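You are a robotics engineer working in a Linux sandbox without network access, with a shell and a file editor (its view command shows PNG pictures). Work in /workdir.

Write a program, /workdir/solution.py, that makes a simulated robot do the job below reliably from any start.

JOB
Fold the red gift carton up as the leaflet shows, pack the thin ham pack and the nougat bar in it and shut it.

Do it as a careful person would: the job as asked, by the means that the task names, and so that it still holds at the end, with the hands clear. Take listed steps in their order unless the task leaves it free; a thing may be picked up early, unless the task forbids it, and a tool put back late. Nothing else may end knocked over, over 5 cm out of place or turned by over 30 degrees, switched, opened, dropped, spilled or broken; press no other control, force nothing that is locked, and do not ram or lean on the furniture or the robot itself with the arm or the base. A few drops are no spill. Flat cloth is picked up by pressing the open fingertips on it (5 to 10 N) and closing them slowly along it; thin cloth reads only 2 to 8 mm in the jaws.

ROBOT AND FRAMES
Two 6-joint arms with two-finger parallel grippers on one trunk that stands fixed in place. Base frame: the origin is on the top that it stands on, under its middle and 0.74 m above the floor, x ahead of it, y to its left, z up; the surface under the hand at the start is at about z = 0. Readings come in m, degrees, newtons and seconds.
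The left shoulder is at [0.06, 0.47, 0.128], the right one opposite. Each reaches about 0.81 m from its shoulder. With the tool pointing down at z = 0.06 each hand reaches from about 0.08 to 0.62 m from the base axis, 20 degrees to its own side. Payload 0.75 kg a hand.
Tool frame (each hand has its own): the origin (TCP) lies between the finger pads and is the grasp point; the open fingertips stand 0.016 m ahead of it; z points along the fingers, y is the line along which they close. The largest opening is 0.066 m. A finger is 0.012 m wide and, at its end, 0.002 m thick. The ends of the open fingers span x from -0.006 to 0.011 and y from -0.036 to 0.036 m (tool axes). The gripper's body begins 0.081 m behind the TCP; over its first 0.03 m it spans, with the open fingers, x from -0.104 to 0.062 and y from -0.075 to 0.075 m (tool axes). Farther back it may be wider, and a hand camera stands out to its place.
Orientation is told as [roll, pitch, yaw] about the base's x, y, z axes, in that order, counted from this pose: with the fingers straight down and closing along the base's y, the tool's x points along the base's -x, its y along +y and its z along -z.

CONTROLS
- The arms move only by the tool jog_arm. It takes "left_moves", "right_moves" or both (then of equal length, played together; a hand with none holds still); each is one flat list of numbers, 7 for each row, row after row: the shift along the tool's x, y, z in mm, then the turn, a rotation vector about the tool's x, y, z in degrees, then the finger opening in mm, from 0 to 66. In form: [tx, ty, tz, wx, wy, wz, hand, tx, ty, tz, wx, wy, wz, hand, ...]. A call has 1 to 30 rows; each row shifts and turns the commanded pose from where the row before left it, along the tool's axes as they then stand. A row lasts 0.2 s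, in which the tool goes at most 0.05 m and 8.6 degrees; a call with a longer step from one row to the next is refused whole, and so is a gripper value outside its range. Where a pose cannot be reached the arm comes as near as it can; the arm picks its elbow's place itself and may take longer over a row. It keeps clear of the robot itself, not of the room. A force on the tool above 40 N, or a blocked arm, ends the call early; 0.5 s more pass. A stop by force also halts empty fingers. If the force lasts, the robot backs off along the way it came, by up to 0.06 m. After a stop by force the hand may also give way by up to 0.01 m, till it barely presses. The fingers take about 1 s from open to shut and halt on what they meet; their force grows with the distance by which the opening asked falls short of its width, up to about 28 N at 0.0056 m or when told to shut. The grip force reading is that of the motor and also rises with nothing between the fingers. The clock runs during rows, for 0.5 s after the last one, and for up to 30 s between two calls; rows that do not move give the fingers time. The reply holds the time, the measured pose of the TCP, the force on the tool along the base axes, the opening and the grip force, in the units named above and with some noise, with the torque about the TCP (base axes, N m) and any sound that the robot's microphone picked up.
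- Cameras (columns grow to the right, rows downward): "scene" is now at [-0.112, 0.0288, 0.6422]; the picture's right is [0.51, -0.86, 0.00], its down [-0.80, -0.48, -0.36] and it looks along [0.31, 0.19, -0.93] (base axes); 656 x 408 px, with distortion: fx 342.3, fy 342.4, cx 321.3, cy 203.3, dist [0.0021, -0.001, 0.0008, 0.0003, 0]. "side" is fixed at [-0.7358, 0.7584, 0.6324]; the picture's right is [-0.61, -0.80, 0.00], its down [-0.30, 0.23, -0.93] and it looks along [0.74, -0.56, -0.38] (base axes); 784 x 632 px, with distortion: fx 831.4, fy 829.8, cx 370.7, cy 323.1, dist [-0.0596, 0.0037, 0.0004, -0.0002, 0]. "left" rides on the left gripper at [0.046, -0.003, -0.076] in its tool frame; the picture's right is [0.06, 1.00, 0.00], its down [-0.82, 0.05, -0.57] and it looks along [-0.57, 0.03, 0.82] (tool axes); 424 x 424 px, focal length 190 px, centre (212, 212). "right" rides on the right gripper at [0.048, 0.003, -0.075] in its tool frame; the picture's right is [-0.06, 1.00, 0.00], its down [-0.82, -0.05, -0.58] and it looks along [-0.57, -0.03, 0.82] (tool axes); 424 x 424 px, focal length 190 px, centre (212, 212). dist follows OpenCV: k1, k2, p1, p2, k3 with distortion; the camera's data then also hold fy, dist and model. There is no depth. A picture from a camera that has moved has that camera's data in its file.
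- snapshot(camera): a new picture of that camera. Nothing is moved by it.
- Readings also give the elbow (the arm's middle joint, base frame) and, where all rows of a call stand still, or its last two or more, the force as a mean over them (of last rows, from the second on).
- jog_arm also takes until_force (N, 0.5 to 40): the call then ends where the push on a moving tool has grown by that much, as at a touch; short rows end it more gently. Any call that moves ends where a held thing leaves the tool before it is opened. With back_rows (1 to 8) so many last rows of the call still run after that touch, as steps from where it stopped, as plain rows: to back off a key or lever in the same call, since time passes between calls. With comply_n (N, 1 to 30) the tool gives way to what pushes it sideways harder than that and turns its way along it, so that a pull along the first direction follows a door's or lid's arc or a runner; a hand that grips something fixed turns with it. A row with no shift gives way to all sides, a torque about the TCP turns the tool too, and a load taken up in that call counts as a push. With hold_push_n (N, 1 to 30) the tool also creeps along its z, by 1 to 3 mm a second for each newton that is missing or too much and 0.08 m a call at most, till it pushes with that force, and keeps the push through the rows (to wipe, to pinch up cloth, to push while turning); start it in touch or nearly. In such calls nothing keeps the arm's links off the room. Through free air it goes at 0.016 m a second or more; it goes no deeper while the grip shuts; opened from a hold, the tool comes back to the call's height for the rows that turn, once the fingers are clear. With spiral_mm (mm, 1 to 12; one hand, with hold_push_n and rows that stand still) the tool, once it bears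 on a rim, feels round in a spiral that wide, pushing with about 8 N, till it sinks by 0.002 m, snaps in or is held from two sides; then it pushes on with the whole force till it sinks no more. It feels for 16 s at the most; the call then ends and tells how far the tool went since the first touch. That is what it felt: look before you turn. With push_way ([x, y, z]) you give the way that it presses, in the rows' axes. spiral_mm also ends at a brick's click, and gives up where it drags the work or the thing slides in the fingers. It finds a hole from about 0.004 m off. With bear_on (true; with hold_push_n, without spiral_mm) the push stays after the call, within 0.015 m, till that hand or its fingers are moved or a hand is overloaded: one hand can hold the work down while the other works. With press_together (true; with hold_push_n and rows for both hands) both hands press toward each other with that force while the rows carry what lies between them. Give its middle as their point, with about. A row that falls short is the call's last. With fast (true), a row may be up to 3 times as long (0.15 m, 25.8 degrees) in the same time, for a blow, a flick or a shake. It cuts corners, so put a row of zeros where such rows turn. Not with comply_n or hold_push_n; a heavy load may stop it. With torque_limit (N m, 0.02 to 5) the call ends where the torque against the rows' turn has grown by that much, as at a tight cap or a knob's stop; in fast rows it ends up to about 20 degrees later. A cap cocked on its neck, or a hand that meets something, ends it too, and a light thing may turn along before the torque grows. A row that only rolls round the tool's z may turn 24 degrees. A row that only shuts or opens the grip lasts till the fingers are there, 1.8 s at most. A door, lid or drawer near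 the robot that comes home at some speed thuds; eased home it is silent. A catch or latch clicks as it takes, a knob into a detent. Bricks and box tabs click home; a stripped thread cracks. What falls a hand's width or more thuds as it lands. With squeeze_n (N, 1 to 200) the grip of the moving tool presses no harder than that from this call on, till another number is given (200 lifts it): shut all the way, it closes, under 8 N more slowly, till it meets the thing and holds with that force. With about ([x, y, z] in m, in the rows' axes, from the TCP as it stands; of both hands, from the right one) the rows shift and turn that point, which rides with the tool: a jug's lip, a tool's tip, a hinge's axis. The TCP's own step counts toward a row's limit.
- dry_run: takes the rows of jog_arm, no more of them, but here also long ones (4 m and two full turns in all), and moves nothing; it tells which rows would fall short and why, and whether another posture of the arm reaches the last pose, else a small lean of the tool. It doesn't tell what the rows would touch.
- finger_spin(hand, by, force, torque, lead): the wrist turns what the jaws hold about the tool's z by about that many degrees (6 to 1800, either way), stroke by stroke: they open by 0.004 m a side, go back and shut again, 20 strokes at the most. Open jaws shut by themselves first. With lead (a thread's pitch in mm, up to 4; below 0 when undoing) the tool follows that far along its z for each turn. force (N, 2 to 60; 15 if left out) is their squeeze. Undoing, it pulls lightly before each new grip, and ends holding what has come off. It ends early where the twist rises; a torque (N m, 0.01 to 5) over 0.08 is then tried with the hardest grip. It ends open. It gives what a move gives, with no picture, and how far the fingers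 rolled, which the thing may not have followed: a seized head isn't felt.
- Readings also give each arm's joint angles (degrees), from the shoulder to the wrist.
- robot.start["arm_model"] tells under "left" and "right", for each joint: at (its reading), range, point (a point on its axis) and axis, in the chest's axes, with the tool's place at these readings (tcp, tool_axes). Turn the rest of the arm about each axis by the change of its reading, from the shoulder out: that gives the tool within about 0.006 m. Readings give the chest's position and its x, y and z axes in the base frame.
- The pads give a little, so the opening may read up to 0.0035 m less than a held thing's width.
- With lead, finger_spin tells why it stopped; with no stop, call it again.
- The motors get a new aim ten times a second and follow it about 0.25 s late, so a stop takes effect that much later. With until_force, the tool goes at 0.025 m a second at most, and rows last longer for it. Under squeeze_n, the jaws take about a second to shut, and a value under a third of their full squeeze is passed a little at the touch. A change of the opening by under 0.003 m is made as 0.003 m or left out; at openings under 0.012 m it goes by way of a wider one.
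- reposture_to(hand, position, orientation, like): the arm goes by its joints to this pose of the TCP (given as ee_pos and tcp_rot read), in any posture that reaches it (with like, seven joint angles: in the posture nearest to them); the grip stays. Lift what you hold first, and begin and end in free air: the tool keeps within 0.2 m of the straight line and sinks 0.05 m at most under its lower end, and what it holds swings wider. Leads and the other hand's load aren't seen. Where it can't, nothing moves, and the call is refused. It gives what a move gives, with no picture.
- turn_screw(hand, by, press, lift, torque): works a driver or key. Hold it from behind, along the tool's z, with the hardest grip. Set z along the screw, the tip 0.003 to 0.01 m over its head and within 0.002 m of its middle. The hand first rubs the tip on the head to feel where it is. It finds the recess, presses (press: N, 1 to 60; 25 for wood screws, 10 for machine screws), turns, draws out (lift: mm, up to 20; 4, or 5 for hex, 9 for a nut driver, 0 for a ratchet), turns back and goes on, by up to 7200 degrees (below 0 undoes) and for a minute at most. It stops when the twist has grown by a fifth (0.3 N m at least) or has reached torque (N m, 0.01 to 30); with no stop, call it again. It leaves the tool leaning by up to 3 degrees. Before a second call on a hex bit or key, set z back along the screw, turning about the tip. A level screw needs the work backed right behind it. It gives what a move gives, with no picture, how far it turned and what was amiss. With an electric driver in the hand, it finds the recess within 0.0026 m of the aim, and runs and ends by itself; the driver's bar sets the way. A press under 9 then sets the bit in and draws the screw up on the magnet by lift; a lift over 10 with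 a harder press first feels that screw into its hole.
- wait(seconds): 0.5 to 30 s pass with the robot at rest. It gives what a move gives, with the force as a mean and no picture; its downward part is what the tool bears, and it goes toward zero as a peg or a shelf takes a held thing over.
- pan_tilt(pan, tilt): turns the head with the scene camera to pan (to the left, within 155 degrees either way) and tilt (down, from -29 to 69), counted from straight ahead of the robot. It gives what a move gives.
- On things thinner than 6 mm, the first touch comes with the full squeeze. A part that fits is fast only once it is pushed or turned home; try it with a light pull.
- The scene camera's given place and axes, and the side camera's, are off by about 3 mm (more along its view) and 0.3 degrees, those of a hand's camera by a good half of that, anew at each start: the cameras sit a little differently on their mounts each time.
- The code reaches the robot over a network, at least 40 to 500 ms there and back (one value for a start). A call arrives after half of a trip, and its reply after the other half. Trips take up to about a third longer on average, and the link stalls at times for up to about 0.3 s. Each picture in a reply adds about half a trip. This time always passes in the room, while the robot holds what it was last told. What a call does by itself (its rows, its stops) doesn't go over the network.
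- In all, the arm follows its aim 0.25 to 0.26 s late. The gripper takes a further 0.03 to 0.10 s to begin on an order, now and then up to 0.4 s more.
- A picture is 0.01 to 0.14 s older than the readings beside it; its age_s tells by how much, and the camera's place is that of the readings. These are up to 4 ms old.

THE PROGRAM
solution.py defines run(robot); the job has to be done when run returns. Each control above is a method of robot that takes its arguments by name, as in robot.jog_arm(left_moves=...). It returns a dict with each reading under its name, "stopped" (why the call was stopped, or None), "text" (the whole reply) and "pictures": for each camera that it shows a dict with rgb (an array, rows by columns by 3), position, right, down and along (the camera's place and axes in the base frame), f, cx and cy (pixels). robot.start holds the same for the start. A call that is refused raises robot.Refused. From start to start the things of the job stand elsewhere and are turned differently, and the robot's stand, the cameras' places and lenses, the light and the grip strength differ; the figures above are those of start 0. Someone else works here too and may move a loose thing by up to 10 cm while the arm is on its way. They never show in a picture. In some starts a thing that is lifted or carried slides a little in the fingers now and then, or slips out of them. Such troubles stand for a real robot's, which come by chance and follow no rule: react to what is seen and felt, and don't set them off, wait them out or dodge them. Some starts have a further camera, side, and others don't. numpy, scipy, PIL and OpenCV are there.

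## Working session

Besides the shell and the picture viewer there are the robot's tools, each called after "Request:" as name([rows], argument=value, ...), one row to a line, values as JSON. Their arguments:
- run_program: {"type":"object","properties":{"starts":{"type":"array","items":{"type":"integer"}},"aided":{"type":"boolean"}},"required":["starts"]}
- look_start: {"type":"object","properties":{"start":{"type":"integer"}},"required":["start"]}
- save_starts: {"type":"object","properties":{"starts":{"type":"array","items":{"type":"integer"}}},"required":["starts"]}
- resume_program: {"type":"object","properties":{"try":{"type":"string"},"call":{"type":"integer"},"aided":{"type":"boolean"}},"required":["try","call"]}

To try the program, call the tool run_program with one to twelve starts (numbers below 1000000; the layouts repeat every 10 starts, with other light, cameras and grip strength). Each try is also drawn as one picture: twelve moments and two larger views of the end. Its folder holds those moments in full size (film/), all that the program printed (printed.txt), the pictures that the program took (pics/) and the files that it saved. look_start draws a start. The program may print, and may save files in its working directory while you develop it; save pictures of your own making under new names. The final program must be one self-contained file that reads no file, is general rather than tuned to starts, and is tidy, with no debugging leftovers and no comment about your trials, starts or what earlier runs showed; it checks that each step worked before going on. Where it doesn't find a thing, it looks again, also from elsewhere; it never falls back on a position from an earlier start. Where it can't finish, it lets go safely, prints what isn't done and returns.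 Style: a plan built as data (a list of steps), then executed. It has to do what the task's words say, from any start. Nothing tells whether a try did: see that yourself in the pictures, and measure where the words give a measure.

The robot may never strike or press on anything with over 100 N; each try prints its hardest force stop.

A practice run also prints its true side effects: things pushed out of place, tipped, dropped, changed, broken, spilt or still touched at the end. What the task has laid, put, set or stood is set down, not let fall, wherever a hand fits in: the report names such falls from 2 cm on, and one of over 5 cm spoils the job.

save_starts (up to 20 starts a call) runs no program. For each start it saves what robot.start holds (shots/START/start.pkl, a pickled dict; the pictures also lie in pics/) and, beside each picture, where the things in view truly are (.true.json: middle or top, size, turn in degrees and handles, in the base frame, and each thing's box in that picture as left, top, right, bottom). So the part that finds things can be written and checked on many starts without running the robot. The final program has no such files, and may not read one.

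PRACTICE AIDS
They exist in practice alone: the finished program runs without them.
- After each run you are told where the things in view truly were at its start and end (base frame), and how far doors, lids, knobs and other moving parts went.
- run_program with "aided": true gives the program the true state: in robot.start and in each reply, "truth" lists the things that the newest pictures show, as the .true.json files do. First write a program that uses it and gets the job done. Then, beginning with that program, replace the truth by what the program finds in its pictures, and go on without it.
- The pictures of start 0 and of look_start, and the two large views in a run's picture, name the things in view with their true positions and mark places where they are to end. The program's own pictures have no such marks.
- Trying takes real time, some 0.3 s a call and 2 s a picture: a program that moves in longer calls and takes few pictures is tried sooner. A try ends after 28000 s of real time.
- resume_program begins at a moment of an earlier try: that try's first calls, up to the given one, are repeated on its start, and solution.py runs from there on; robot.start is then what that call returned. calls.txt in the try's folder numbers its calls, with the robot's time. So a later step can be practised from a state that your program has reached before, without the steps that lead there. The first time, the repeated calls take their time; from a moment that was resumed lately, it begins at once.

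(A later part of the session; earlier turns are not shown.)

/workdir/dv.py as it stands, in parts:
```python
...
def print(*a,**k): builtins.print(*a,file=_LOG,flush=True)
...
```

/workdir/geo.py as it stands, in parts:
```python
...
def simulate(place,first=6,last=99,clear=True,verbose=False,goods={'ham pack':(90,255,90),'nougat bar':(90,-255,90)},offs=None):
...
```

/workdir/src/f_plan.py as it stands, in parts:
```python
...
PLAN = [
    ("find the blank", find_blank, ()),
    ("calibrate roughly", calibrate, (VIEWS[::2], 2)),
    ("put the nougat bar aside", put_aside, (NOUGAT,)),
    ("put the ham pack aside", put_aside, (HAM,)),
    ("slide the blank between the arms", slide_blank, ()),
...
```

```bash
cd /workdir; cat src/e_fold.py src/f_plan.py
```

```text
# ---------------------------------------------------------------- holding the carton down
#
# From here on points are in the carton's frame, with +x on each hand's own side.

FRONT, BACK, OUT, IN = (0, -1, 0), (0, 1, 0), (1, 0, 0), (-1, 0, 0)


@dataclass(frozen=True, eq=False)
class Hold:
    """Shut fingertips bearing on the carton: the tool's axes, and the way from free air to the spot."""
    axes: object
    path: tuple
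    inward: float = 0.0
    force: float = 24.0
    on_floor: bool = True


ON_BACK_WALL = Hold(aim(0, 42, 10), ((20, 50, 80), (-5, 70, 45), (-5, 70, 13), (-5, 70, 3)), on_floor=False)
ON_FLOOR = Hold(aim(0, 35, 65), ((30, 10, 90), (15, 10, 55), (15, 10, 13), (15, 10, 3)))
ON_MIDDLE = Hold(aim(90, 23, -72), ((120, -50, 100), (10, -12, 75), (10, 11, 13), (10, 12, 3)), force=21)
BEFORE_LID = replace(ON_MIDDLE, path=((120, -50, 100), (25, -12, 75), (25, 19, 13), (25, 20, 3)))
ON_FLAT_END = Hold(aim(0, 35, 0), ((150, -10, 100), (136, 5, 70), (136, 5, 13), (136, 5, 3)))
ON_FLOOR_END = Hold(aim(0, 47, 0), ((110, -30, 100), (74, 0, 80), (74, 0, 13), (74, 0, 3)))
ON_END_WALL = Hold(aim(0, 62, 0), ((130, -40, 100), (75, -5, 70), (75, -5, 59)), 7)
REST = To((200, -45, 115), aim(0, 50, 0), OPEN, free=True)


def release(cell, hand):
    spot, cell.holds[hand] = cell.holds[hand], None
    if spot:
        tip, _ = cell.pose(hand)
        cell.move(hand, To(push=SLACK), To(tip + (0, 0, 12), speed=60), *(To(point) for point in spot.path[-3::-1]))


def rest(cell, hand):
    release(cell, hand)
    cell.move(hand, REST)


def hold(cell, hand, spot, attempt=0, look=True):
    """Hold the carton down with one hand, and see where that has left it."""
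    if cell.holds[OTHER[hand]]:
        rest(cell, OTHER[hand])
    if cell.holds[hand] is not spot:
        release(cell, hand)
        cell.move(hand, To(spot.path[0], spot.axes, 0, free=True))
        if look:
            cell.look()
        shift = cell.frame[hand].T @ (on_table(WORK_PLACE) - cell.origin)
        astray = look and spot is ON_MIDDLE and np.linalg.norm(shift) > 35
        if astray:
            cell.park(OTHER[hand])
        cell.holds[hand], point, force = spot, np.array(spot.path[-1], float), spot.force - 3 * (attempt % 2)
        cell.move(hand, *(To(point) for point in spot.path[1:-1]), To(point, speed=40))
        if astray:
            cell.move(hand, To(push=(0, 0, -DRAG_FORCE)))
            drag(cell, hand, stages(point, point + shift))
        cell.move(hand, To(point + astray * shift, push=(-spot.inward, 0, -force)), To(seconds=0.4),
                  To(push=(-spot.inward, 0, 4 - force)))
    if look:
        cell.look()
        if np.linalg.norm(cell.pose(hand)[0] - spot.path[-1]) > 14:
            raise Failed("the holding hand is off its spot")


def check_fold(cell, hinge, low, high, angles, cameras=(SCENE,)):
    """See that a hinge stands between two angles; `angles` are those it may have come to."""
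    angle = cell.look({hinge: angles}, cameras)[hinge]
    if not low <= angle <= high:
        cell.folds[hinge] = angle
        raise Failed(f"the {hinge} stands at {angle:.0f} degrees")


# ---------------------------------------------------------------- the long walls
#
# Card springs back by about two fifths of its fold, so each fold is taken well past its
# angle and held there for some seconds.

def crease_back_hinge(cell, attempt, hand):
    """With the back wall held down, lift all that lies before it by the blank's front edge.

    No finger gets under flat card, so the finger pushes on the edge and lifts it by friction.
    The crease then keeps that edge off the table.
    """
    def lifted(angle, inward, upward, **pace):
        push = (0, inward * cos(angle) + upward * sin(angle), upward * cos(angle) - inward * sin(angle))
        return To((30, 43.5 - 140 * cos(angle), 1.5 + 140 * sin(angle)), jaw=FRONT, push=push, **pace)

    extra = 2 * attempt
    if not cell.folds:
        slide_blank(cell, attempt)
        cell.use_carton_frame()
    cell.move(hand, To((60, -120, 130), aim(0, 10, -90), 40, free=True))
    hold(cell, OTHER[hand], ON_BACK_WALL, attempt)
    cell.move(hand, To((30, -106, 40), jaw=FRONT), To((30, -106, 10), jaw=FRONT), To((30, -106, 0), jaw=FRONT, speed=40),
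              To(push=(0, 0, -5), seconds=0.4), To((30, -96.5, 0), jaw=FRONT, push=(0, 17 + extra, -5), seconds=1))
    cell.move(hand, To(seconds=0.6), lifted(2, 14 + extra, 0.5, seconds=0.6),
              *(lifted(angle, force + extra, up, speed=25)
                for angle, force, up in ((8, 13, 1.5), (16, 13, 2), (24, 12, 2), (31, 12, 2))))
    cell.pause(4)
    cell.move(hand, lifted(18, 3, 0, speed=60), To((30, -112, 40), jaw=FRONT, push=SLACK))
    cell.folds["back"] = 11
    check_fold(cell, "floor", 7, 25, range(0, 26, 3))


def raise_front_wall(cell, attempt, hand):
    """Put a finger under the lifted front wall, press the floor down, and fold the wall over."""
    def behind(angle, **way):
        return To((45, -43.5 - 42 * cos(angle), 1.5 + 42 * sin(angle)), jaw=FRONT, **way)

    if attempt:
        cell.move(hand, To((60, -130, 130), aim(0, 32, -90), 56, free=True))
        hold(cell, OTHER[hand], ON_BACK_WALL, attempt, look=False)
    cell.move(hand, To((45, -112, 30), aim(0, 32, -90), 56, jaw=FRONT), To((45, -112, 9), jaw=FRONT),
              To((45, -84, 8), jaw=FRONT, speed=50))
    hold(cell, OTHER[hand], ON_FLOOR, attempt, look=False)
    cell.folds["front"] = max(17, cell.folds.get("front", 0))
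    cell.look()
    cell.move(hand, *(behind(angle - 3, gap=gap, push=(0, 5 * sin(angle), 5 * cos(angle)), speed=35)
                      for angle, gap in ((30, 50), (45, 40), (60, 32), (75, 28), (90, 28), (105, 28), (120, 28),
                                         (134, 28), (148, 28))))
    cell.pause(9)
    cell.move(hand, *(behind(angle, push=SLACK, speed=70) for angle in (120, 100, 75)), To((45, -60, 90), jaw=FRONT),
              To((110, -20, 120)))
    rest(cell, hand)
    cell.folds["front"] = 85
    check_fold(cell, "front", 50, 100, range(5, 86, 10))


def raise_back_wall(cell, attempt, hand):
    """Take the lid's side edge between the jaws and swing it over, with the back wall."""
    def caged(angle, x=55, gap=34, speed=80):
        return To((x, 43.5 + 152 * cos(angle - 1), 1.5 + 152 * sin(angle - 1)),
                  aim(min(angle - 90, (angle - 90) / 4), 60, 0), gap, jaw=(0, sin(angle), -cos(angle)), speed=speed)

    holder = OTHER[hand]
    hold(cell, holder, ON_MIDDLE, attempt)
    start = cell.shape["back"] + 0.6 * cell.shape["lid"]
    cell.move(hand, replace(caged(max(start + 6, 24), 150), free=True), caged(start - 1, 110, 40), caged(start - 1, 55, 40, 60))
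    if start < 40:
        cell.move(hand, *(caged(angle) for angle in range(25, 86, 10)))
        cell.pause(3)
        cell.move(hand, *(caged(angle, speed=100) for angle in (70, 55, 42)))
        start = 42
    hold(cell, holder, ON_FLAT_END, attempt, look=False)
    cell.move(hand, *(caged(angle) for angle in np.linspace(start + 12, 154, 11)))
    cell.pause(9)
    cell.move(hand, *(caged(angle, speed=100) for angle in (135, 120, 105, 92, 82)), caged(82, 140))
    rest(cell, hand)
    cell.folds.update(back=84, lid=8)
    check_fold(cell, "back", 75, 95, range(4, 100, 8))


# ---------------------------------------------------------------- the ends

def fold_ear(cell, attempt, hand, wall):
    """Sweep an ear in and pinch it against its wall, from where it springs back to square."""
    way = 1 if wall == "front" else -1

    def at(x, depth, z, lean=54, jaw=(0, way, 0), **pace):
        return To((x, way * (depth - 43.5 - z * cos(84)), z), aim(0, lean, 0), jaw=jaw, **pace)

    hold(cell, OTHER[hand], ON_MIDDLE, attempt)
    cell.move(hand, at(150, -22, 50, gap=48, free=True), at(112, -20, 15), at(112, -6, 15, speed=60),
              at(111, 8, 15, speed=40), at(104, 21, 15, speed=40), at(92, 29, 16, speed=50))
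    cell.move(hand, at(78, 29, 19, 57, speed=50), at(66, 24, 24, 60, speed=50), at(62, 15, 24, 60, speed=50),
              at(61, 5.5, 24, 60, None, gap=14, seconds=0.8))
    cell.pause(2.7)
    cell.move(hand, at(64, 22, 24, 60, gap=44, seconds=0.8), at(125, 22, 24, 60), at(175, 22, 50, 55))
    rest(cell, hand)
    cell.folds[f"{hand} {wall} ear"] = 89
    check_fold(cell, f"{hand} {wall} ear", 55, 125, range(-1, 90, 15))


def lift_end_flap(cell, attempt, hand):
    """Lift an end flap by friction on its edge, so that it keeps a gap for a finger."""
    def lifted(angle, inward, upward, radius=55, speed=30):
        push = (-inward * cos(angle) - upward * sin(angle), 0, upward * cos(angle) - inward * sin(angle))
        return To((142 + radius * cos(angle), -18, 1.5 + radius * sin(angle)), jaw=OUT, push=push, speed=speed)

    extra = 2 * attempt
    hold(cell, OTHER[hand], ON_MIDDLE, attempt)
    cell.move(hand, To((225, -18, 80), tilt(-90, 10, 0), 40, jaw=OUT, free=True), To((207, -18, 10), jaw=OUT),
              To((207, -18, 0), jaw=OUT, speed=40), To(push=(0, 0, -5), seconds=0.4),
              To((197, -18, 0), jaw=OUT, push=(-11 - extra, 0, -5), seconds=1))
    cell.move(hand, To(seconds=0.6), *(lifted(angle, force + extra, up) for angle, force, up in
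                                       ((3, 9, 0.5), (12, 8, 2), (25, 7, 2), (40, 6, 2), (52, 5, 2))))
    cell.pause(2.5)
    cell.move(hand, lifted(30, 1, 0, 57, 40), To((212, -18, 25), jaw=OUT, push=SLACK), To((260, -18, 60), jaw=OUT))
    cell.folds[f"{hand} wall top"] = 18
    check_fold(cell, f"{hand} wall top", 10, 50, range(0, 41, 6))


def close_end(cell, attempt, hand, spot):
    """Raise an outer wall, roll the inner wall over the ears, and press it till its tab clicks."""
    def outer(radius, angle, lean=None, gap=None, speed=60):
        return To((85.6 + radius * cos(angle), 0, 1.5 + radius * sin(angle)), lean and tilt(-90, *lean), gap,
                  jaw=OUT, speed=speed)

    def inner(radius, angle, jaw, lean=None, gap=None, **pace):
        return To((79 - radius * sin(angle), 0, 54.6 + radius * cos(angle)), lean and tilt(-90, *lean), gap,
                  jaw=jaw, **pace)

    hold(cell, OTHER[hand], spot, attempt)
    clicks, panels = cell.clicks, [f"{hand} {panel}" for panel in ("outer wall", "wall top", "inner wall")]
    if cell.folds.get(panels[2]):       # rolled before, and sprung half open
        cell.move(hand, To((190, 0, 70), tilt(-90, 55, 8), 62, jaw=OUT, free=True), To((160, 0, 22), jaw=OUT),
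                  outer(48, 24), outer(46, 45, (55, 10), speed=40), outer(44, 68, (45, 12), speed=40),
                  outer(40, 85, (30, 16), speed=40))
    else:
        cell.move(hand, To((235, 0, 60), tilt(-90, 34, 0), 50, jaw=OUT, free=True), To((215, 0, 25), jaw=OUT),
                  To((212, 0, 7), jaw=OUT), To((186, 0, 6), jaw=OUT, speed=40))
        cell.move(hand, outer(94, 12, speed=40), outer(88, 28), outer(88, 45, (34, 10), 40),
                  outer(88, 62, (32, 12), 34), outer(88, 80, (30, 12), 30), inner(34, 20, OUT, speed=60))
        cell.move(hand, inner(34, 50, OUT, speed=40), inner(34, 85, OUT, (25, 14), 26, speed=30),
                  inner(34, 85, OUT, gap=0, seconds=0.8))
        cell.move(hand, inner(35, 70, None, (3, 16), speed=60), inner(35, 70, IN, gap=62, seconds=1.8),
                  inner(35, 76, IN, (24, 16), speed=60))
    cell.folds.update(zip(panels, (50, 55, 36)))
    cell.move(hand, inner(35, 90, IN, (24, 16), 49, seconds=0.8))
    cell.move(hand, inner(37, 112, IN, (16, 18), 46, speed=30), inner(41, 135, IN, (8, 18), 40, speed=30),
              inner(44, 155, IN, (5, 20), 29, speed=30))
    cell.move(hand, To((82.3, 0, 13), tilt(-90, 3, 20), 0, seconds=1.6))
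    cell.move(hand, To(push=(0, 0, -8), seconds=1), To(seconds=1))
    doubled = 7 < cell.width(hand) < 12
    cell.move(hand, To(push=SLACK), To(gap=28, seconds=0.8), To((82.3, -20, 80), speed=60), To((130, -50, 100)))
    if doubled and cell.clicks == clicks:
        cell.move(hand, To((130, -40, 100), aim(0, 62, 0), 0, free=True), To((74, -5, 70)), To((74, -5, 59), speed=40),
                  To(push=(0, 0, -20), seconds=1))
        cell.move(hand, To(push=SLACK), To((76, -5, 75), speed=60), To((130, -40, 100)))
    rest(cell, hand)
    if not doubled or (cell.clicks == clicks and not attempt):
        raise Failed(f"the {hand} end hasn't clicked home")
    cell.folds.update(dict.fromkeys(panels, 90), front=88, back=88)
    check_fold(cell, panels[0], 78, 100, range(0, 91, 10))


# ---------------------------------------------------------------- the lid

def on_lid(lid, along, above=0.0):
    """(y, z) of a point on the lid, or `above` its outside, for the lid's angle from upright."""
    return np.array([44 - along * sin(lid) + above * cos(lid), 54.5 + along * cos(lid) + above * sin(lid)])


def on_tuck(lid, tuck, along, above=0.0):
    return on_lid(lid, 83.8) + on_lid(lid + tuck, along, above) - on_lid(0, 0)


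def lid_lean(cell):
    return cell.shape["back"] + cell.shape["lid"] - 90


def bend_lid(cell, attempt, hand, bent, rests):
    """Take the tuck flap by its side and hold the lid and the flap at the angles `bent`,
    from where they spring back to `rests`."""
    def at(lid, tuck, along=14, **way):
        return To((25 + 0.6 * (along - 14), *on_tuck(lid, tuck, along)), rolled(lid + tuck, 35), **way)

    def sweep(start, end):
        count = int(np.abs(np.subtract(end, start)).max() / 10) + 2
        return [at(*angles, speed=80) for angles in np.linspace(start, end, count)[1:]]

    hold(cell, OTHER[hand], ON_MIDDLE, attempt)
    start, sprung = (lid_lean(cell), cell.shape["tuck"]), np.add(rests, 0.15 * np.subtract(bent, rests))
    cell.move(hand, To((150, 10, 160)), at(*start, 70, gap=40, free=True), at(*start, speed=80), To(gap=0, seconds=1.2))
    cell.move(hand, *sweep(start, bent))
    cell.pause(4.7)
    cell.move(hand, *sweep(bent, sprung), To(gap=40, seconds=1), at(*sprung, 70), To((150, 20, 190)))
    rest(cell, hand)
    cell.folds.update(lid=rests[0], tuck=rests[1])
    check_fold(cell, "lid", rests[0] - 20, rests[0] + 12, range(-53, 18, 10))
    check_fold(cell, "tuck", rests[1] - 20, rests[1] + 25, range(0, 81, 10))


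def fold_wing(cell, attempt, hand):
    """Sweep a wing in and pinch it against the lid, from where it springs back to square.

    The sweep draws the lid upright, where the holding hand's body stops it.
    """
    def at(x, depth, push=SLACK, jaw=FRONT, lid=None, **pace):
        point = on_lid(lean if lid is None else lid, 43, -depth)
        return To((x, *point), rolled(lean, 68), jaw=jaw, push=turn(x=lean) @ push, **pace)

    hold(cell, OTHER[hand], BEFORE_LID, attempt)
    lean = lid_lean(cell)
    cell.move(hand, at(170, -10, gap=48, free=True), at(150, -25), at(109, -23))
    cell.move(hand, at(109, -8, speed=60), at(108, 12, (0, -4, 0), lid=2, speed=40),
              at(100, 26, (-2, -3, 0), lid=3, speed=40), at(84, 33, (-3, -1, 0), lid=2, speed=50))
    cell.move(hand, at(68, 31, (-3, 1, 0), lid=lean / 2, speed=50), at(56, 24, (-2, 2, 0), speed=50),
              at(52, 15, speed=50), at(51, 4.5, jaw=None, gap=13, seconds=0.8))
    cell.pause(4.7)
    cell.move(hand, at(56, 22, gap=44, seconds=0.8), at(135, 22))
    rest(cell, hand)
    cell.folds[f"{hand} wing"] = 95
    check_fold(cell, f"{hand} wing", 75, 130, range(5, 96, 15))


def lies_inside(cell, hand, goods, level):
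    """Whether the hand's camera, over the carton, shows a thing lying in it."""
    picture = cell.picture(hand)
    yaws = [cell.shape["yaw"] + half + angle for half in (0, 180) for angle in range(-18, 19, 3)]
    score, _ = goods.find(picture, (cell.shape["x"], cell.shape["y"], level + goods.size[2]), 24, yaws, 1.5, 0)
    return score > 0.5


def pack(cell, attempt, goods, level):
    """Lay a thing in the middle of the carton, on what lies at the height `level`."""
    def approach(lean):
        return To((130, -100, 85), aim(0) @ lean, free=True), To((20, -50, 85), rolled(5, 0) @ lean), To((0, -3, 85))

    def leave():
        inside = lies_inside(cell, hand, goods, level)
        cell.move(hand, To((20, -50, 95)), To((150, -90, 110)))
        cell.park(hand)
        return inside

    for hand in SIDE:
        release(cell, hand)
        cell.park(hand)
    cell.look()
    if attempt:
        hand = hand_for(cell.places[goods])
        cell.move(hand, To(gap=45), *approach(turn()))
        if leave():
            return
    locate(cell, goods)
    hand, lean = pick(cell, goods, attempt)
    cell.look()
    cell.move(hand, To((160, -130, 45), aim(0) @ lean, free=True), *approach(lean), carrying=True)
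    check_grip(cell, hand, goods)
    cell.look()
    top = cell.to_base(hand, cell.pose(hand)[0] + (0, 0, goods.size[2] - GRIP_HEIGHT), np.eye(3))[0]
    score, held = goods.find(cell.picture(hand), top, 45, cell.shape["yaw"] + np.array([0, 180]), 1.5, 0)
    slid = (cell.frame[hand].T @ (on_table(held) - top))[0] if score > 0.5 else 0
    cell.move(hand, To((-slid, 1, 60)), To((-slid, 2, level + GRIP_HEIGHT + 2), speed=40), carrying=True)
    let_go_of(cell, hand)
    cell.move(hand, To((-slid, 0, 70), speed=80), To((0, -3, 95), rolled(5, 0), speed=80))
    if not leave():
        raise Failed(f"the {goods.name} isn't seen in the carton")


def shut_lid(cell, attempt, hand):
    """Push the lid over, bend the tuck flap in between the jaws, guide it behind the front wall, and press."""
    def closing(lid, force, radial=0.0):
        return 0, radial * sin(lid) - force * cos(lid), -force * sin(lid) - radial * cos(lid)

    def behind(lid, roll, out, gap, force=2.5, **pace):
        point = on_lid(lid, 61, 2 + 6 * sin(out) * abs(sin(lid - roll))) if lid > 0 else on_lid(lid, 83.8) + (4, -23)
        return To((20, *point), rolled(roll, out), gap, closing(lid, force), BACK, **pace)

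    def caged(lid, tuck, force, radial, seconds=0.8):
        rear, fore = on_lid(lid, 60, 1.5), on_tuck(lid, tuck, 26, 1.5)
        roll = azimuth(rear - fore)
        middle = (rear + fore) / 2 + 1.5 * np.array([-sin(roll), cos(roll)])
        return To((20, *middle), rolled(roll, 15), np.linalg.norm(rear - fore), closing(lid, force, radial), seconds=seconds)

    holder = OTHER[hand]
    rest(cell, holder)
    hold(cell, holder, ON_END_WALL, attempt)
    cell.move(hand, To((150, 40, 200), rolled(-25, 40), 0, free=True), To((70, 120, 170)), To((20, 112, 102), speed=80))
    cell.move(hand, *(behind(lid, min(-27, -0.85 * lid), 31.6 - 0.3 * lid, 0, speed=60) for lid in range(-28, 53, 10)))
    cell.move(hand, behind(52, -46, 15, 50, seconds=1.6))
    cell.move(hand, caged(50, 60, 2.5, 0, 1.4))
    cell.move(hand, caged(48, 80, 2.3, 3), caged(48, 100, 2.3, 4.5), caged(49, 118, 2.3, 5))
    cell.move(hand, caged(58, 118, 2.5, 5), caged(68, 116, 2.5, 4.5))
    cell.move(hand, behind(70, 20, 15, 48, 3, seconds=1), behind(72, -12, 15, 48, 3, seconds=1))
    rest(cell, holder)
    cell.move(hand, behind(80, -12, 15, 48, 4, speed=40), behind(90, -12, 15, 48, 5, speed=40),
              To(push=(0, 0, -8), seconds=0.6))
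    cell.pause(6)
    cell.move(hand, To(push=SLACK), To(cell.pose(hand)[0] + (0, 0, 25), speed=80), To((150, -30, 130)))
    rest(cell, hand)
    cell.pause(4)
    cell.folds.update(lid=91, tuck=89)
    check_fold(cell, "lid", 82, 100, range(1, 92, 10))


# ---------------------------------------------------------------- the plan

ATTEMPTS = 4
PLAN = [
    ("find the blank", find_blank, ()),
    ("calibrate roughly", calibrate, (VIEWS[::2], 2)),
    ("put the nougat bar aside", put_aside, (NOUGAT,)),
    ("put the ham pack aside", put_aside, (HAM,)),
    ("slide the blank between the arms", slide_blank, ()),
    ("calibrate finely", calibrate, (VIEWS, 5)),
    ("crease the back wall's hinge", crease_back_hinge, (RIGHT,)),
    ("raise the front wall", raise_front_wall, (RIGHT,)),
    ("raise the back wall", raise_back_wall, (RIGHT,)),
    ("fold the right back ear in", fold_ear, (RIGHT, "back")),
    ("fold the right front ear in", fold_ear, (RIGHT, "front")),
    ("lift the right end flap", lift_end_flap, (RIGHT,)),
    ("close the right end", close_end, (RIGHT, ON_FLOOR_END)),
    ("lean the lid back", bend_lid, (LEFT, (-34, 0), (-11, 0))),
    ("fold the left back ear in", fold_ear, (LEFT, "back")),
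    ("fold the left front ear in", fold_ear, (LEFT, "front")),
    ("lift the left end flap", lift_end_flap, (LEFT,)),
    ("close the left end", close_end, (LEFT, ON_END_WALL)),
    ("fold the left wing", fold_wing, (LEFT,)),
    ("fold the right wing", fold_wing, (RIGHT,)),
    ("fold the tuck flap", bend_lid, (RIGHT, (-68, 98), (-33, 50))),
    ("pack the ham", pack, (HAM, CARD)),
    ("pack the nougat", pack, (NOUGAT, CARD + HAM.size[2])),
    ("shut the lid", shut_lid, (RIGHT,)),
]


def withdraw(cell):
    """Let go with both hands, from wherever they are, and take them clear."""
    for hand in sorted(SIDE, key=lambda hand: cell.holds[hand] is not None):
        try:
            if cell.holds[hand]:
                cell.use_carton_frame()
                release(cell, hand)
            else:
                tip, axes = cell.pose(hand)
                cell.arms[hand].gap = min(OPEN, cell.width(hand) + 10)
                cell.move(hand, To(push=SLACK, seconds=0.8), squeeze_n=FIRM)
                if tip[2] < 150:
                    cell.move(hand, To(tip - 60 * axes[:, 2] + (0, 0, 10), speed=80))
            cell.park(hand)
        except (Failed, cell.robot.Refused) as trouble:
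            print(f"The {hand} hand didn't get clear: {trouble}.")


def carry_out(cell, name, action, arguments):
    for attempt in range(ATTEMPTS):
        try:
            action(cell, attempt, *arguments)
            return True
        except (Failed, cell.robot.Refused) as trouble:
            print(f"Attempt {attempt + 1} to {name} failed: {trouble}.")
            withdraw(cell)
    return False


def run(robot):
    cell = Cell(robot)
    for index, step in enumerate(PLAN):
        if not carry_out(cell, *step):
            print("Not done: " + "; ".join(name for name, _, _ in PLAN[index:]) + ".")
            return
    withdraw(cell)
    print("The carton is folded, packed and shut.")
```

```bash
cd /workdir; cat dv.py geo.py dev.sh sm.sh lg.sh
```

```text
# ================= DEV AIDS
import builtins, pickle, sys, base64, time, traceback
_LOG=open('log.txt','w')
def print(*a,**k): builtins.print(*a,file=_LOG,flush=True)
np.set_printoptions(precision=1,suppress=True,linewidth=200)
SHORT={'front':'F','back':'B','lid':'lid','tuck':'tuck'}; TRUE={'front wall':'F','back wall':'B','lid':'lid','tuck flap':'tuck'}
for s_ in ('left','right'):
    for n_,k_ in (('front ear','fe'),('back ear','be'),('outer wall','o'),('wall top','t'),('inner wall','i'),('wing','w')):
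        SHORT[s_+' '+n_]=TRUE[s_+' '+n_.replace('wing','lid wing')]=s_[0].upper()+k_
CFG=dict(stop=99,watch=(),cams=('scene',),state=None,calls=0)
class Proxy:
    def __init__(s,robot): s.r=robot; s.start=robot.start; s.Refused=robot.Refused; s.calls=CFG['calls']; s.T={}; s.ang={}; s.t=robot.start.get('time_s',0); s.place=None; s.snaps=0; s.take(robot.start)
    def take(s,r):
        for t in r.get('truth') or []: s.T[t['name'].replace('red gift carton ','')]=t
        s.t=r.get('time_s',s.t)
    def __getattr__(s,name):
        def call(**k):
            s.calls+=1; s.snaps+=name=='snapshot'; r=getattr(s.r,name)(**k); s.take(r)
            x=[l for l in r['text'].split('\n') if l and not l.startswith(('left_','right_','chest','head','time_s')) and 'joints allow' not in l and 'stops so' not in l] if name not in ('snapshot','dry_run') else []
            if name=='dry_run' and 'fall short' in r['text']: print('      dry',r['text'][:230].replace('\n',' '))
            if x: print('      !!',s.t,name,where(),*x,'| stopped' if r.get('stopped') else '')
            return r
        return call
    def where(s,name):
        t=s.T.get(name); return None if t is None else np.array([t['centre'][0]*1000,t['centre'][1]*1000,t['yaw']])
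    def news(s):
        o=''
        for n,k in TRUE.items():
            if n in s.T and abs(s.T[n]['now']-s.ang.get(k,0))>1.5: s.ang[k]=s.T[n]['now']; o+=f' {k}={s.ang[k]:.0f}'
        pl=s.where('red gift carton')
        if pl is not None:
            if s.place is None or np.abs(rel(pl,s.place)).max()>1.5:
                if s.place is not None: o+=f' moved{rel(pl,s.place)}'
                s.place=pl
            if s.T['red gift carton']['tilt']>1.5: o+=f" tilt={s.T['red gift carton']['tilt']}"
        return o
def rel(a,b): return np.r_[turn(z=-b[2])[:2,:2]@(a-b)[:2],wrap(a[2]-b[2])]
def where(n=2):
    f=sys._getframe(1); o=[]
    while f and len(o)<n:
        if f.f_code.co_name not in ('call','move','where','_look','_move','_fit','look','pause','carry_out','run','<genexpr>','<listcomp>','<dictcomp>','_find','_check','_picture'): o.append(f'{f.f_code.co_name}:{f.f_lineno}')
        if f.f_code.co_name=='carry_out': break
        f=f.f_back
    return '<'.join(o)
_o=dict(look=Cell.look,move=Rig.move,fit=fit,find=Goods.find); DEV=dict(step=0,fit=None,cell=None)
def _fit(*a,**k): r=_o['fit'](*a,**k); DEV['fit']=r[1:]; return r
def _look(s,loose=None,*a,**k):
    R=s.robot
    try: sh=_o['look'](s,loose,*a,**k)
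    except Failed: print(f'   look[{R.t} c{R.calls}] {where()} FAILED fit={DEV["fit"]}',R.news()); raise
    pl=R.where('red gift carton'); e=f'err{rel(place_of(sh),pl)}' if pl is not None else f'at{place_of(sh)}'
    print(f'   look[{R.t} c{R.calls}] {where()} {e} n{DEV["fit"][0]}/{DEV["fit"][1]:.2f}',*(f'~{SHORT.get(k,k)}:{sh[k]:.0f}' for k in dict.fromkeys(['back','lid',*(loose or {})]) if abs(sh[k])>3 or k in (loose or {})),R.news())
    return sh
def _move(s,hand,*ways,**k):
    n=CFG.get('split')
    if n and DEV['step'] in CFG['watch'] and len(ways)>n and where(1).split(':')[0] not in ('hold','release','rest','park'):
        for i in range(0,len(ways),n): _move(s,hand,*ways[i:i+n],**k)
        return
    _o['move'](s,hand,*ways,**k); R=s.robot; tg=s.to_frame(hand,*forward(hand,s.arms[hand].q))[0]; o=''
    if DEV['step'] in CFG['watch'] and where(1).split(':')[0] not in ('release','rest','park','withdraw'):
        for c in CFG['cams']: R.snapshot(camera=hand if c=='hand' else c)
        o=R.news()
    a=s.arms[hand]; TRK.append((hand,DEV['step'],where(1),a.q-a.offset,a.read_joints(s.reading),a.lag.copy(),a.push.copy(),np.array(s.reading[hand+'_wrist_force']))); pickle.dump(TRK,open('trk.pkl','wb'))
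    h=OTHER[hand]
    if s.holds[h]: o+=f" |H e{(s.pose(h)[0]-s.to_frame(h,*forward(h,s.arms[h].q))[0]).round()} F{np.linalg.norm(s.reading[h+'_wrist_force']):.0f}"
    print(f"      mv[{R.t} c{R.calls}] {where()} {hand[0]} to{tg.round()} e{s.pose(hand)[0]-tg} F{(s.frame[hand].T@np.array(s.reading[hand+'_wrist_force'])).round()} w{s.width(hand):.1f}",o)
def _find(s,picture,middle,reach,*a):
    score,place=_o['find'](s,picture,middle,reach,*a); R=DEV['cell'].robot; t=R.where({'ham pack':'thin ham pack'}.get(s.name,s.name))
    print(f'   find[c{R.calls}] {where(1)} {s.name} r{reach} {score:.2f} at{place}',f'err{rel(place,t)}' if t is not None and place is not None else ''); return score,place
_o['picture']=Cell.picture; _o['check']=check_fold; PICS=[]; TRK=[]
def _picture(s,camera):
    p=_o['picture'](s,camera); R=s.robot; R.news_ang={k:R.T[n]['now'] for n,k in TRUE.items() if n in R.T}
    PICS.append(dict(n=R.snaps,cam=camera,step=DEV['step'],where=where(3),position=p.position,axes=p.axes,joints=getattr(p,'joints',None),shape=s.shape,folds=dict(s.folds),true=R.news_ang,place=R.where('red gift carton'),call=R.calls)); pickle.dump(PICS,open('pics.pkl','wb')); return p
def _check(cell,*a,**k):
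    if CFG.get('hands'): [cell.picture(h) for h in SIDE if not cell.holds[h]]
    return _o['check'](cell,*a,**k)
Cell.picture=_picture; check_fold=_check
Cell.look=_look; Rig.move=_move; fit=_fit; Goods.find=_find
_HOLDS={k:v for k,v in globals().items() if isinstance(v,Hold)}
def _dump(c):
    d=dict(vars(c)); d.pop('robot'); d['arms']={h:dict(vars(a)) for h,a in c.arms.items()}; d['reading']={k:v for k,v in c.reading.items() if k not in ('pictures','truth','arm_model')}
    d['holds']={h:next((k for k,v in _HOLDS.items() if v is s),None) for h,s in c.holds.items()}; d['places']={g.name:p for g,p in c.places.items()}
    return pickle.dumps(d)
def _load(robot,blob):
    d=pickle.loads(blob); c=Cell.__new__(Cell); vars(c).update(d); c.robot=robot; c.arms={}
    for h,v in d['arms'].items(): c.arms[h]=Arm.__new__(Arm); vars(c.arms[h]).update(v)
    c.holds={h:_HOLDS.get(k) for h,k in d['holds'].items()}; c.places={g:d['places'][g.name] for g in (HAM,NOUGAT) if g.name in d['places']}
    return c
def run(robot):
    R=Proxy(robot); first=0; states={}; t0=time.process_time()
    if CFG['state']: name,blob=CFG['state']; cell=_load(R,base64.b64decode(blob)); first=[s[0] for s in PLAN].index(name)
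    else: cell=Cell(R)
    DEV['cell']=cell; globals()['ATTEMPTS']=CFG.get('attempts',ATTEMPTS)
    try:
        for i,step in enumerate(PLAN):
            if i<first: continue
            states[i]=(step[0],R.calls,_dump(cell)); pickle.dump(states,open('states.pkl','wb')); DEV['step']=i
            if i>CFG['stop']: print('STOP'); return
            print(f'{i} {step[0]} [{R.t} c{R.calls} cpu{time.process_time()-t0:.0f}]')
            if 'hook' in CFG: CFG['hook'](cell,i)
            if not carry_out(cell,*step): print('NOT DONE from',step[0]); builtins.print('NOT DONE',step[0]); return
            if step[1] is calibrate: print('   off',*(a.offset for a in cell.arms.values()),*cell.camera_errors.values())
        withdraw(cell); R.snapshot(camera='scene'); R.news(); print('DONE',R.t,{k:round(v) for k,v in R.ang.items()})
    except Exception: print('CRASH',traceback.format_exc()); builtins.print('CRASH')
"kinematic stand-in with clearances:  python geo.py [x y yaw] [-v -q -f -a] [from=N to=N]"
import sys,pickle,json,runpy,os,numpy as np,cv2
from scipy.spatial import cKDTree, ConvexHull
import glob
for f_ in sorted(glob.glob('/workdir/src/*.py')): exec(compile(open(f_).read(),os.path.basename(f_),'exec'))
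np.set_printoptions(precision=1,suppress=True,linewidth=200)
def box(x,y,z): return np.array([[a,b,c] for a in x for b in y for c in z],float)
def grip_parts(w):
    P={}
    for s,n in ((1,'fingerA'),(-1,'fingerB')):
        P[n]=np.vstack([box((-3,9),(s*w/2,s*(w/2+1.5)),(16,)),box((-22,22),(s*(w/2+4.2),s*(w/2+25)),(-35,)),box((-28,26),(s*(w/2+5.3),s*(w/2+25)),(-48,)),box((-26,16),(s*(w/2+5.3),s*(w/2+25)),(-70,))])
    P['rail']=box((-26,16),(-76,76),(-96,-70)); P['cam']=box((30,63),(-21,21),(-100,-68)); P['motor']=box((-40,12),(-20,20),(-132,-96)); P['dummy']=box((-116,-60),(-21,21),(-136,-95)); P['wrist']=box((-30,30),(-30,30),(-215,-132))
    return {k:v-FINGERTIP for k,v in P.items()}
_c={}
def cloud(V,step=3.):
    key=(V.round(1).tobytes(),step)
    if key not in _c:
        out=[]
        for a,b,c in V[ConvexHull(V,qhull_options='QJ').simplices]:
            n=int(max(np.linalg.norm(b-a),np.linalg.norm(c-a),np.linalg.norm(c-b))/step)+1; i,j=np.mgrid[:n+1,:n+1]; m=i+j<=n
            out.append(a+np.outer(i[m]/n,b-a)+np.outer(j[m]/n,c-a))
        P=np.vstack(out); _c[key]=P[np.unique((P/step*1.3).round(),axis=0,return_index=True)[1]]
    return _c[key]
PAN=[('floor',None,None,None,[(-85.6,-43.5),(85.6,-43.5),(85.6,43.5),(-85.6,43.5)]),
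 ('F','floor',(0,-43.5),(-1,0),[(-82.3,-43.5),(-82.3,-96.3),(82.3,-96.3),(82.3,-43.5)]),('B','floor',(0,43.5),(1,0),[(-82.3,43.5),(-82.3,96.5),(82.3,96.5),(82.3,43.5)]),
 ('lid','B',(0,96.5),(1,0),[(-74.3,96.5),(-74.3,180.3),(74.3,180.3),(74.3,96.5)]),('tuck','lid',(0,180.3),(1,0),[(-70,180.3),(-69,210),(-63,223),(-55,227),(55,227),(63,223),(69,210),(70,180.3)])]
for s,n in ((-1,'L'),(1,'R')):
    m=lambda P:[(s*x,y) for x,y in P]; ear=[(82.3,47),(118,47),(122.5,52),(122,80),(98,94),(82.3,96.3)]
    PAN+=[(n+'fe','F',(s*82.3,0),(0,-s),m([(x,-y) for x,y in ear])),(n+'be','B',(s*82.3,0),(0,-s),m(ear)),(n+'o','floor',(s*85.6,0),(0,-s),m([(85.6,-45),(138.7,-45),(138.7,45),(85.6,45)])),
     (n+'t',n+'o',(s*138.7,0),(0,-s),m([(138.7,-41),(145.5,-41),(145.5,41),(138.7,41)])),(n+'i',n+'t',(s*145.5,0),(0,-s),m([(145.5,-41),(197,-38),(197,38),(145.5,41)])),
     (n+'w','lid',(s*74.3,0),(0,-s),m([(74.3,99),(85,101),(100,113),(112,128),(118,140),(118,160),(74.3,175)]))]
def carton(ang,place):
    T={None:(turn(z=place[2]),np.array([place[0],place[1],0.]))}; out={}
    for n,par,piv,ax,poly in PAN:
        R,t=T[par]
        if piv: r=turn(*(np.r_[ax,0]*ang.get(n,0))); p=np.r_[piv,1.5]; R,t=R@r,t+R@(p-r@p)
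        T[n]=R,t; out[n]=(np.array([[x,y,z] for x,y in poly for z in (0,3.)]),R,t)
    return out
def depth(V,P):
    "signed distance bound of points P to hull V"
    key=V.round(1).tobytes()
    if key not in _c: _c[key]=np.unique(ConvexHull(V).equations.round(4),axis=0)
    E=_c[key]; return (P@E[:,:3].T+E[:,3]).max(1).min()
def clearances(poses,gaps,ang,place,lim=8):
    out={}; G={}
    for h,(p,R) in poses.items(): G[h]={k:(V,cloud(V,2. if k[0]=='f' else 6.)@R.T+p) for k,V in grip_parts(round(gaps[h]/2)*2).items()}
    C=carton(ang,place)
    for h in G:
        for k,(V,P) in G[h].items():
            n=h[0]+'.'+k; out[n,'table']=P[:,2].min(); out[n,'post']=(np.hypot(P[:,0]+P[:,2]*.15,P[:,1])-np.where(P[:,2]<80,52,25)).min()
            for m,(W,R,t) in C.items():
                Q=(P-t)@R
                if np.all(Q.min(0)<W.max(0)+lim) and np.all(Q.max(0)>W.min(0)-lim): out[n,m]=depth(W,Q)
    if len(G)==2:
        p,R=poses[RIGHT]
        for k,(V,P) in G[LEFT].items():
            Q=(P-p)@R
            for m,(W,_) in G[RIGHT].items():
                if np.all(Q.min(0)<W.max(0)+30) and np.all(Q.max(0)>W.min(0)-30): out['l.'+k,'r.'+m]=depth(W,Q)-15
    return {k:v for k,v in out.items() if v<lim}
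def draw(poses,gaps,ang,place,views=((0,89),(0,0),(90,0),(35,30)),size=330,scale=.75):
    F=[]; Rc=turn(z=place[2]); c=np.array([place[0],place[1],0])
    for m,(W,R,t) in carton(ang,place).items(): F.append((W@R.T+t,(60,60,220)))
    for h,(p,R) in poses.items():
        for k,V in grip_parts(gaps[h]).items(): F.append((V@R.T+p,(200,120,60) if h==LEFT else (60,160,60)))
    ims=[]
    for az,el in views:
        im=np.full((size,size,3),255,np.uint8); M=turn(x=el-90)@turn(z=-az); T=[]
        for V,col in F:
            U=((V-c)@Rc-[0,20,80])@M.T; H=ConvexHull(U,qhull_options='QJ')
            T+=[(U[s],col,e) for s,e in zip(H.simplices,H.equations) if e[2]>0]
        zb=np.full((size,size),-1e9)
        for U,col,e in T:
            m=np.zeros((size,size),np.uint8); cv2.fillConvexPoly(m,np.c_[size/2+U[:,0]*scale,size/2-U[:,1]*scale].round().astype(np.int32),1); y,x=np.nonzero(m)
            z=np.clip(-(e[0]*(x-size/2)/scale+e[1]*(size/2-y)/scale+e[3])/max(e[2],1e-3),U[:,2].min(),U[:,2].max()); k=z>zb[y,x]; zb[y[k],x[k]]=z[k]; im[y[k],x[k]]=np.array(col)*(.65+.35*(e[:3]@[.4,.6,.7]))
        ims.append(im)
    return np.hstack(ims)
class Refused(Exception): pass
SHORT={'front':'F','back':'B','lid':'lid','tuck':'tuck'}
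for s_ in ('left','right'):
    for n_,k_ in (('front ear','fe'),('back ear','be'),('outer wall','o'),('wall top','t'),('inner wall','i'),('wing','w')): SHORT[s_+' '+n_]=s_[0].upper()+k_
class Mock:
    Refused=Refused
    def __init__(s,n):
        s.start=pickle.load(open(f'/workdir/shots/{n}/start.pkl','rb')); s.t=0; s.n=0; s.rig=None; s.bad=[]
        s.q={h:np.delete(s.start[h+'_joint angles'],2)*JOINT_SIGN[h] for h in SIDE}; s.o={h:66. for h in SIDE}; s.cmd={h:forward(h,s.q[h]) for h in SIDE}; s.text=''
    def rep(s):
        s.n+=1; r=dict(stopped=None,text=s.text,pictures={},time_s=round(s.t,1))
        for h in SIDE:
            q=s.rig.arms[h].q-s.rig.arms[h].offset if s.rig else s.q[h]; p,R=forward(h,q); r[h+'_ee_pos']=list((p-R@FINGERTIP)/1000); r[h+'_tcp_rot']=list(Rotation.from_matrix(R@POINTING_DOWN).as_euler('xyz',degrees=True))
            r[h+'_wrist_force']=[0,0,0];r[h+'_wrist_torque']=[0,0,0];r[h+'_gripper_width']=max(8,s.o[h])/1000;r[h+'_gripper_force']=0
            r[h+'_joint angles']=list(np.insert(q*JOINT_SIGN[h],2,0))
        return r
    def jog_arm(s,left_moves=None,right_moves=None,**k):
        for h,m in ((LEFT,left_moves),(RIGHT,right_moves)):
            if m is None: continue
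            m=np.reshape(m,(-1,7)); assert len(m)<=30
            for row in m:
                assert np.linalg.norm(row[:3])<=50 and np.linalg.norm(row[3:6])<=8.6 and 0<=row[6]<=66.0001,(h,row)
                p,R=s.cmd[h]; R2=R@turn(*row[3:6]); s.cmd[h]=(p-R@FINGERTIP+R@row[:3]+R2@FINGERTIP,R2); q=inverse(h,*s.cmd[h])
                if q is None: s.bad.append((h,s.cmd[h][0].round()))
                else: s.q[h]=q
                s.o[h]=row[6]
        s.t+=.7+.2*len(left_moves or right_moves)/7; return s.rep()
    def reposture_to(s,hand,position,orientation,like=None):
        R=Rotation.from_euler('xyz',orientation,degrees=True).as_matrix()@POINTING_DOWN; s.cmd[hand]=(np.array(position)*1000+R@FINGERTIP,R); return s.rep()
    def snapshot(s,camera): s.t+=.4; return dict(pictures={camera:s.start['pictures'][camera]})
    def pan_tilt(s,**k): return s.rep()
    def wait(s,seconds): s.t+=seconds; return s.rep()
def where():
    f=sys._getframe(2); o=[]
    while f.f_code.co_filename.endswith(('_motion.py','_cell.py','_table.py','_fold.py','_plan.py')): o.append(f'{f.f_code.co_name}:{f.f_lineno}'); f=f.f_back
    return '<'.join(o[:3])
_cm=Arm.command; _mv=Rig.move
def simulate(place,first=6,last=99,clear=True,verbose=False,goods={'ham pack':(90,255,90),'nougat bar':(90,-255,90)},offs=None):
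    m=Mock(0); cell=Cell(m); m.rig=cell; shots=[]; trace=[]; lim=np.full(6,999.)
    for h in SIDE:
        if offs is not None: cell.arms[h].offset=offs[h]; cell.arms[h].adopt(cell.reading)
    def look(s,loose=None,cameras=None): s.shape={**flat_blank(place),**s.folds}; s.use_carton_frame(); return s.shape
    Cell.look=look; G=globals(); G['check_grip']=G['check_fold']=lambda *a:None; G['lies_inside']=lambda *a:True; G['goods_picture']=lambda c,p:p; Rig.has_room=lambda *a:True
    Cell.picture=lambda s,c:None
    Goods.find=lambda s,p,mid,reach,*a:(1,np.array(goods[s.name],float)) if reach!=45 else (0,None)
    cell.places={g:np.array(goods[g.name],float) for g in (HAM,NOUGAT)}
    real=_cm
    def command(a,q,push): trace.append((q.copy(),a.gap)); return real(a,q,push)
    def move(rig,hand,*ways,**k):
        trace.clear(); before=(rig.arms[hand].q,rig.arms[hand].gap); Arm.command=command
        try: _mv(rig,hand,*ways,**k)
        finally: Arm.command=real
        tr=[before]+trace; n=len(tr); worst={}; w=where(); ang={SHORT[k]:v for k,v in rig.folds.items() if k in SHORT}; o=OTHER[hand]
        Q=np.array([t[0] for t in tr]); np.minimum(lim,np.minimum(Q-JOINT_LOW,JOINT_HIGH-Q).min(0),out=lim)
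        for i in (list(range(1,n,2))+[n-1]) if clear else [n-1]:
            P={hand:forward(hand,tr[i][0]),o:forward(o,rig.arms[o].q)}; W={hand:tr[i][1],o:rig.arms[o].gap}
            if clear:
                for k,v in clearances(P,W,ang,place).items():
                    if v<worst.get(k,(99,))[0]: worst[k]=(v,i)
        free=any(x.free for x in ways)
        skip=lambda k: 'finger' in k[0] and not k[1].startswith('r.') and k[1]!='post' and '-f' not in sys.argv and not free
        out=' '.join(f'{a}/{b}:{v:.0f}@{i}' for (a,b),(v,i) in worst.items() if not skip((a,b)) and (a[0]==hand[0] or b.startswith('r.')) and (v<5 or '-a' in sys.argv or b.startswith('r.')))
        if out or verbose: print(f'  {len(shots)} {w} {hand[0]} n={n-1}{" free" if free else ""}',out,*([tr[-1][0].round().astype(int)] if verbose else []))
        shots.append((P,W,ang,place))
    Rig.move=move
    cell.look()
    cell.anchor(); [cell.park(h) for h in SIDE]
    m.text='heard: click'; fails=[]
    for i,(name,action,args) in enumerate(PLAN):
        if first<=i<=last:
            t=m.t
            if clear: print(i,name)
            try: action(cell,0,*args)
            except Failed as e:
                import traceback; tb=traceback.extract_tb(e.__traceback__); fails.append((name,[f'{f.name}:{f.lineno}' for f in tb[1:3]],str(e)))
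                if clear: print('   FAIL',fails[-1])
            if m.bad: fails.append((name,'cmd unreachable',m.bad[0])); m.bad=[]
    withdraw(cell)
    pickle.dump(shots,open('/workdir/v/shots.pkl','wb'))
    return fails,round(m.t),m.n,lim
if __name__=='__main__':
    a=[x for x in sys.argv[1:] if '=' not in x and not x[1:2].isalpha()]; kw=dict(x.split('=') for x in sys.argv[1:] if '=' in x)
    print(simulate(np.array(list(map(float,a))) if a else WORK_PLACE,int(kw.get('from',6)),int(kw.get('to',99)),'-q' not in sys.argv,'-v' in sys.argv))
#!/bin/bash
# ./dev.sh ["stop=5,watch=(7,)"] [RUN STEP] : build solution.py with the dev aids (and a resume state)
cd /workdir; cat src/*.py dv.py > solution.py; echo "CFG.update($1)" >> solution.py
[ -f extra.py ] && cat extra.py >> solution.py
[ -n "$2" ] && python - "$2" "$3" <<'PY'
import sys,glob,pickle,base64
d=glob.glob(f'runs/{sys.argv[1]}')or glob.glob(f'runs/{sys.argv[1]}*'); assert len(d)==1,d
name,calls,blob=pickle.load(open(d[0]+'/states.pkl','rb'))[int(sys.argv[2])]
open('solution.py','a').write(f"CFG.update(state=({name!r},{base64.b64encode(blob)!r}),calls={calls})\n"); print('resume',d[0][5:],'call',calls,name)
PY
python -c "compile(open('solution.py').read(),'s','exec')"
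#!/bin/bash
# compact summary of runs: ./sm.sh 046 047
for r in "$@"; do for d in /workdir/runs/$r*; do echo "== ${d##*/}"; grep -E "^Attempt|^DONE|^NOT DONE|^CRASH|^STOP|Error|^The |FAILED|!!" $d/log.txt | grep -v "heard: click *$" | cut -c1-${W:-170}; done; done
#!/bin/bash
# ./lg.sh RUN FROM [TO] [mv] : log of steps FROM..TO, compact
d=$(ls -d /workdir/runs/$1* | head -1); to=${3:-$2}
awk -v a=$2 -v b=$to -v mv=${4:-0} '/^[0-9]+ /{s=$1} s>=a&&s<=b&&(mv||$1!~/^mv/)' $d/log.txt | sed -E 's/^ +//; s/\[ +/[/g; s/ +\]/]/g; s/ +/ /g; s/(look|mv)\[([0-9]+)\.[0-9] c([0-9]+)\]/\1 c\3/; s/<[a-z_]+:[0-9]+//; s/([0-9])\. /\1 /g; s/([0-9])\.\]/\1]/g; s/^mv //; s/; the commanded.*//' | cut -c1-${W:-170}
```

```bash
cd /workdir; python geo.py -q; cat > /tmp/reach.py <<'E'
import sys; sys.argv=['x']
exec(open('/workdir/geo.py').read().split("if __name__")[0])
from collections import Counter
for yaw in (-100,-96,-92,-88,-84,-80,-76,-72):
    row=[]
    for x,y in ((300,0),(270,0),(330,0),(300,-35),(300,35),(275,-30),(325,30),(275,30),(325,-30)):
        f,t,n,lim=simulate(np.array([x,y,yaw],float),clear=False)
        row.append(','.join(str([p[0] for p in PLAN].index(a[0])) for a in f) or '.')
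    print(yaw,*[r.ljust(10) for r in row],flush=True)
E
time python /tmp/reach.py
```

```text
([], 639, 198, array([87.3, 20.2, 23.9, 45.1, 10.4, 11.1]))
-100 6,8,13     6,8,10     6,8,13     6,8,13     6,8        6,8,9,10,11,13,14,15,16,20 6,8,9,10,11,13,14,15,16,20 6,8,9,10,11,13,14,15,16,20 6,7,8,9,10,11,13,14,15,16,20
-96 6,8        6,8        6,13       6,8,13     6,8        6,8,9,10,11,13,14,15,16,20 6,8,9,10,11,13,14,15,16,20 6,8,9,10,11,13,14,15,16,20 6,7,8,9,10,11,13,14,15,16,20
-92 6          6,8        6          6          6          6,8,9,10,11,13,14,15,16,20 6,8,9,10,11,13,14,15,16,20 6,8,9,10,11,13,14,15,16,20 6,8,9,10,11,13,14,15,16,20
-88 .          6          6          6          6          6,8,9,10,11,13,14,15,16,20 6,8,9,10,11,13,14,15,16,20,23 6,8,9,10,11,13,14,15,16,20 6,8,9,10,11,13,14,15,16,20
The right hand didn't get clear: the right hand cannot reach [462. -15. 154.].
-84 6          6          6          6          6          6,8,9,10,11,13,14,15,16,20 6,8,9,10,11,13,14,15,16,20,23 6,8,9,10,11,13,14,15,16,20 6,8,9,10,11,13,14,15,16,20
-80 6          6,15       6,23       6          6,23       6,8,9,10,11,13,14,15,16,20 6,8,9,10,11,13,14,15,16,20,23 6,8,9,10,11,13,14,15,16,20 6,8,9,10,11,13,14,15,16,20
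-76 6,15       6,15       6,8,23     6,15       6,15,23    6,8,9,10,11,13,14,15,16,20 6,8,9,10,11,13,14,15,16,20,23 6,8,9,10,11,13,14,15,16,20,23 6,8,9,10,11,13,14,15,16,20,23
-72 6,15,23    6,8,12,15,23 6,8,15,20,23 6,13,14,15,17,18,23 6,8,15,20,23 6,8,9,10,11,12,13,14,15,16,17,18,20,23 6,8,9,10,11,13,14,15,16,20,23 6,8,9,10,11,13,14,15,16,20,23 6,8,9,10,11,13,14,15,16,20,23
real	2m6.714s
user	2m6.523s
sys	0m0.320s
```

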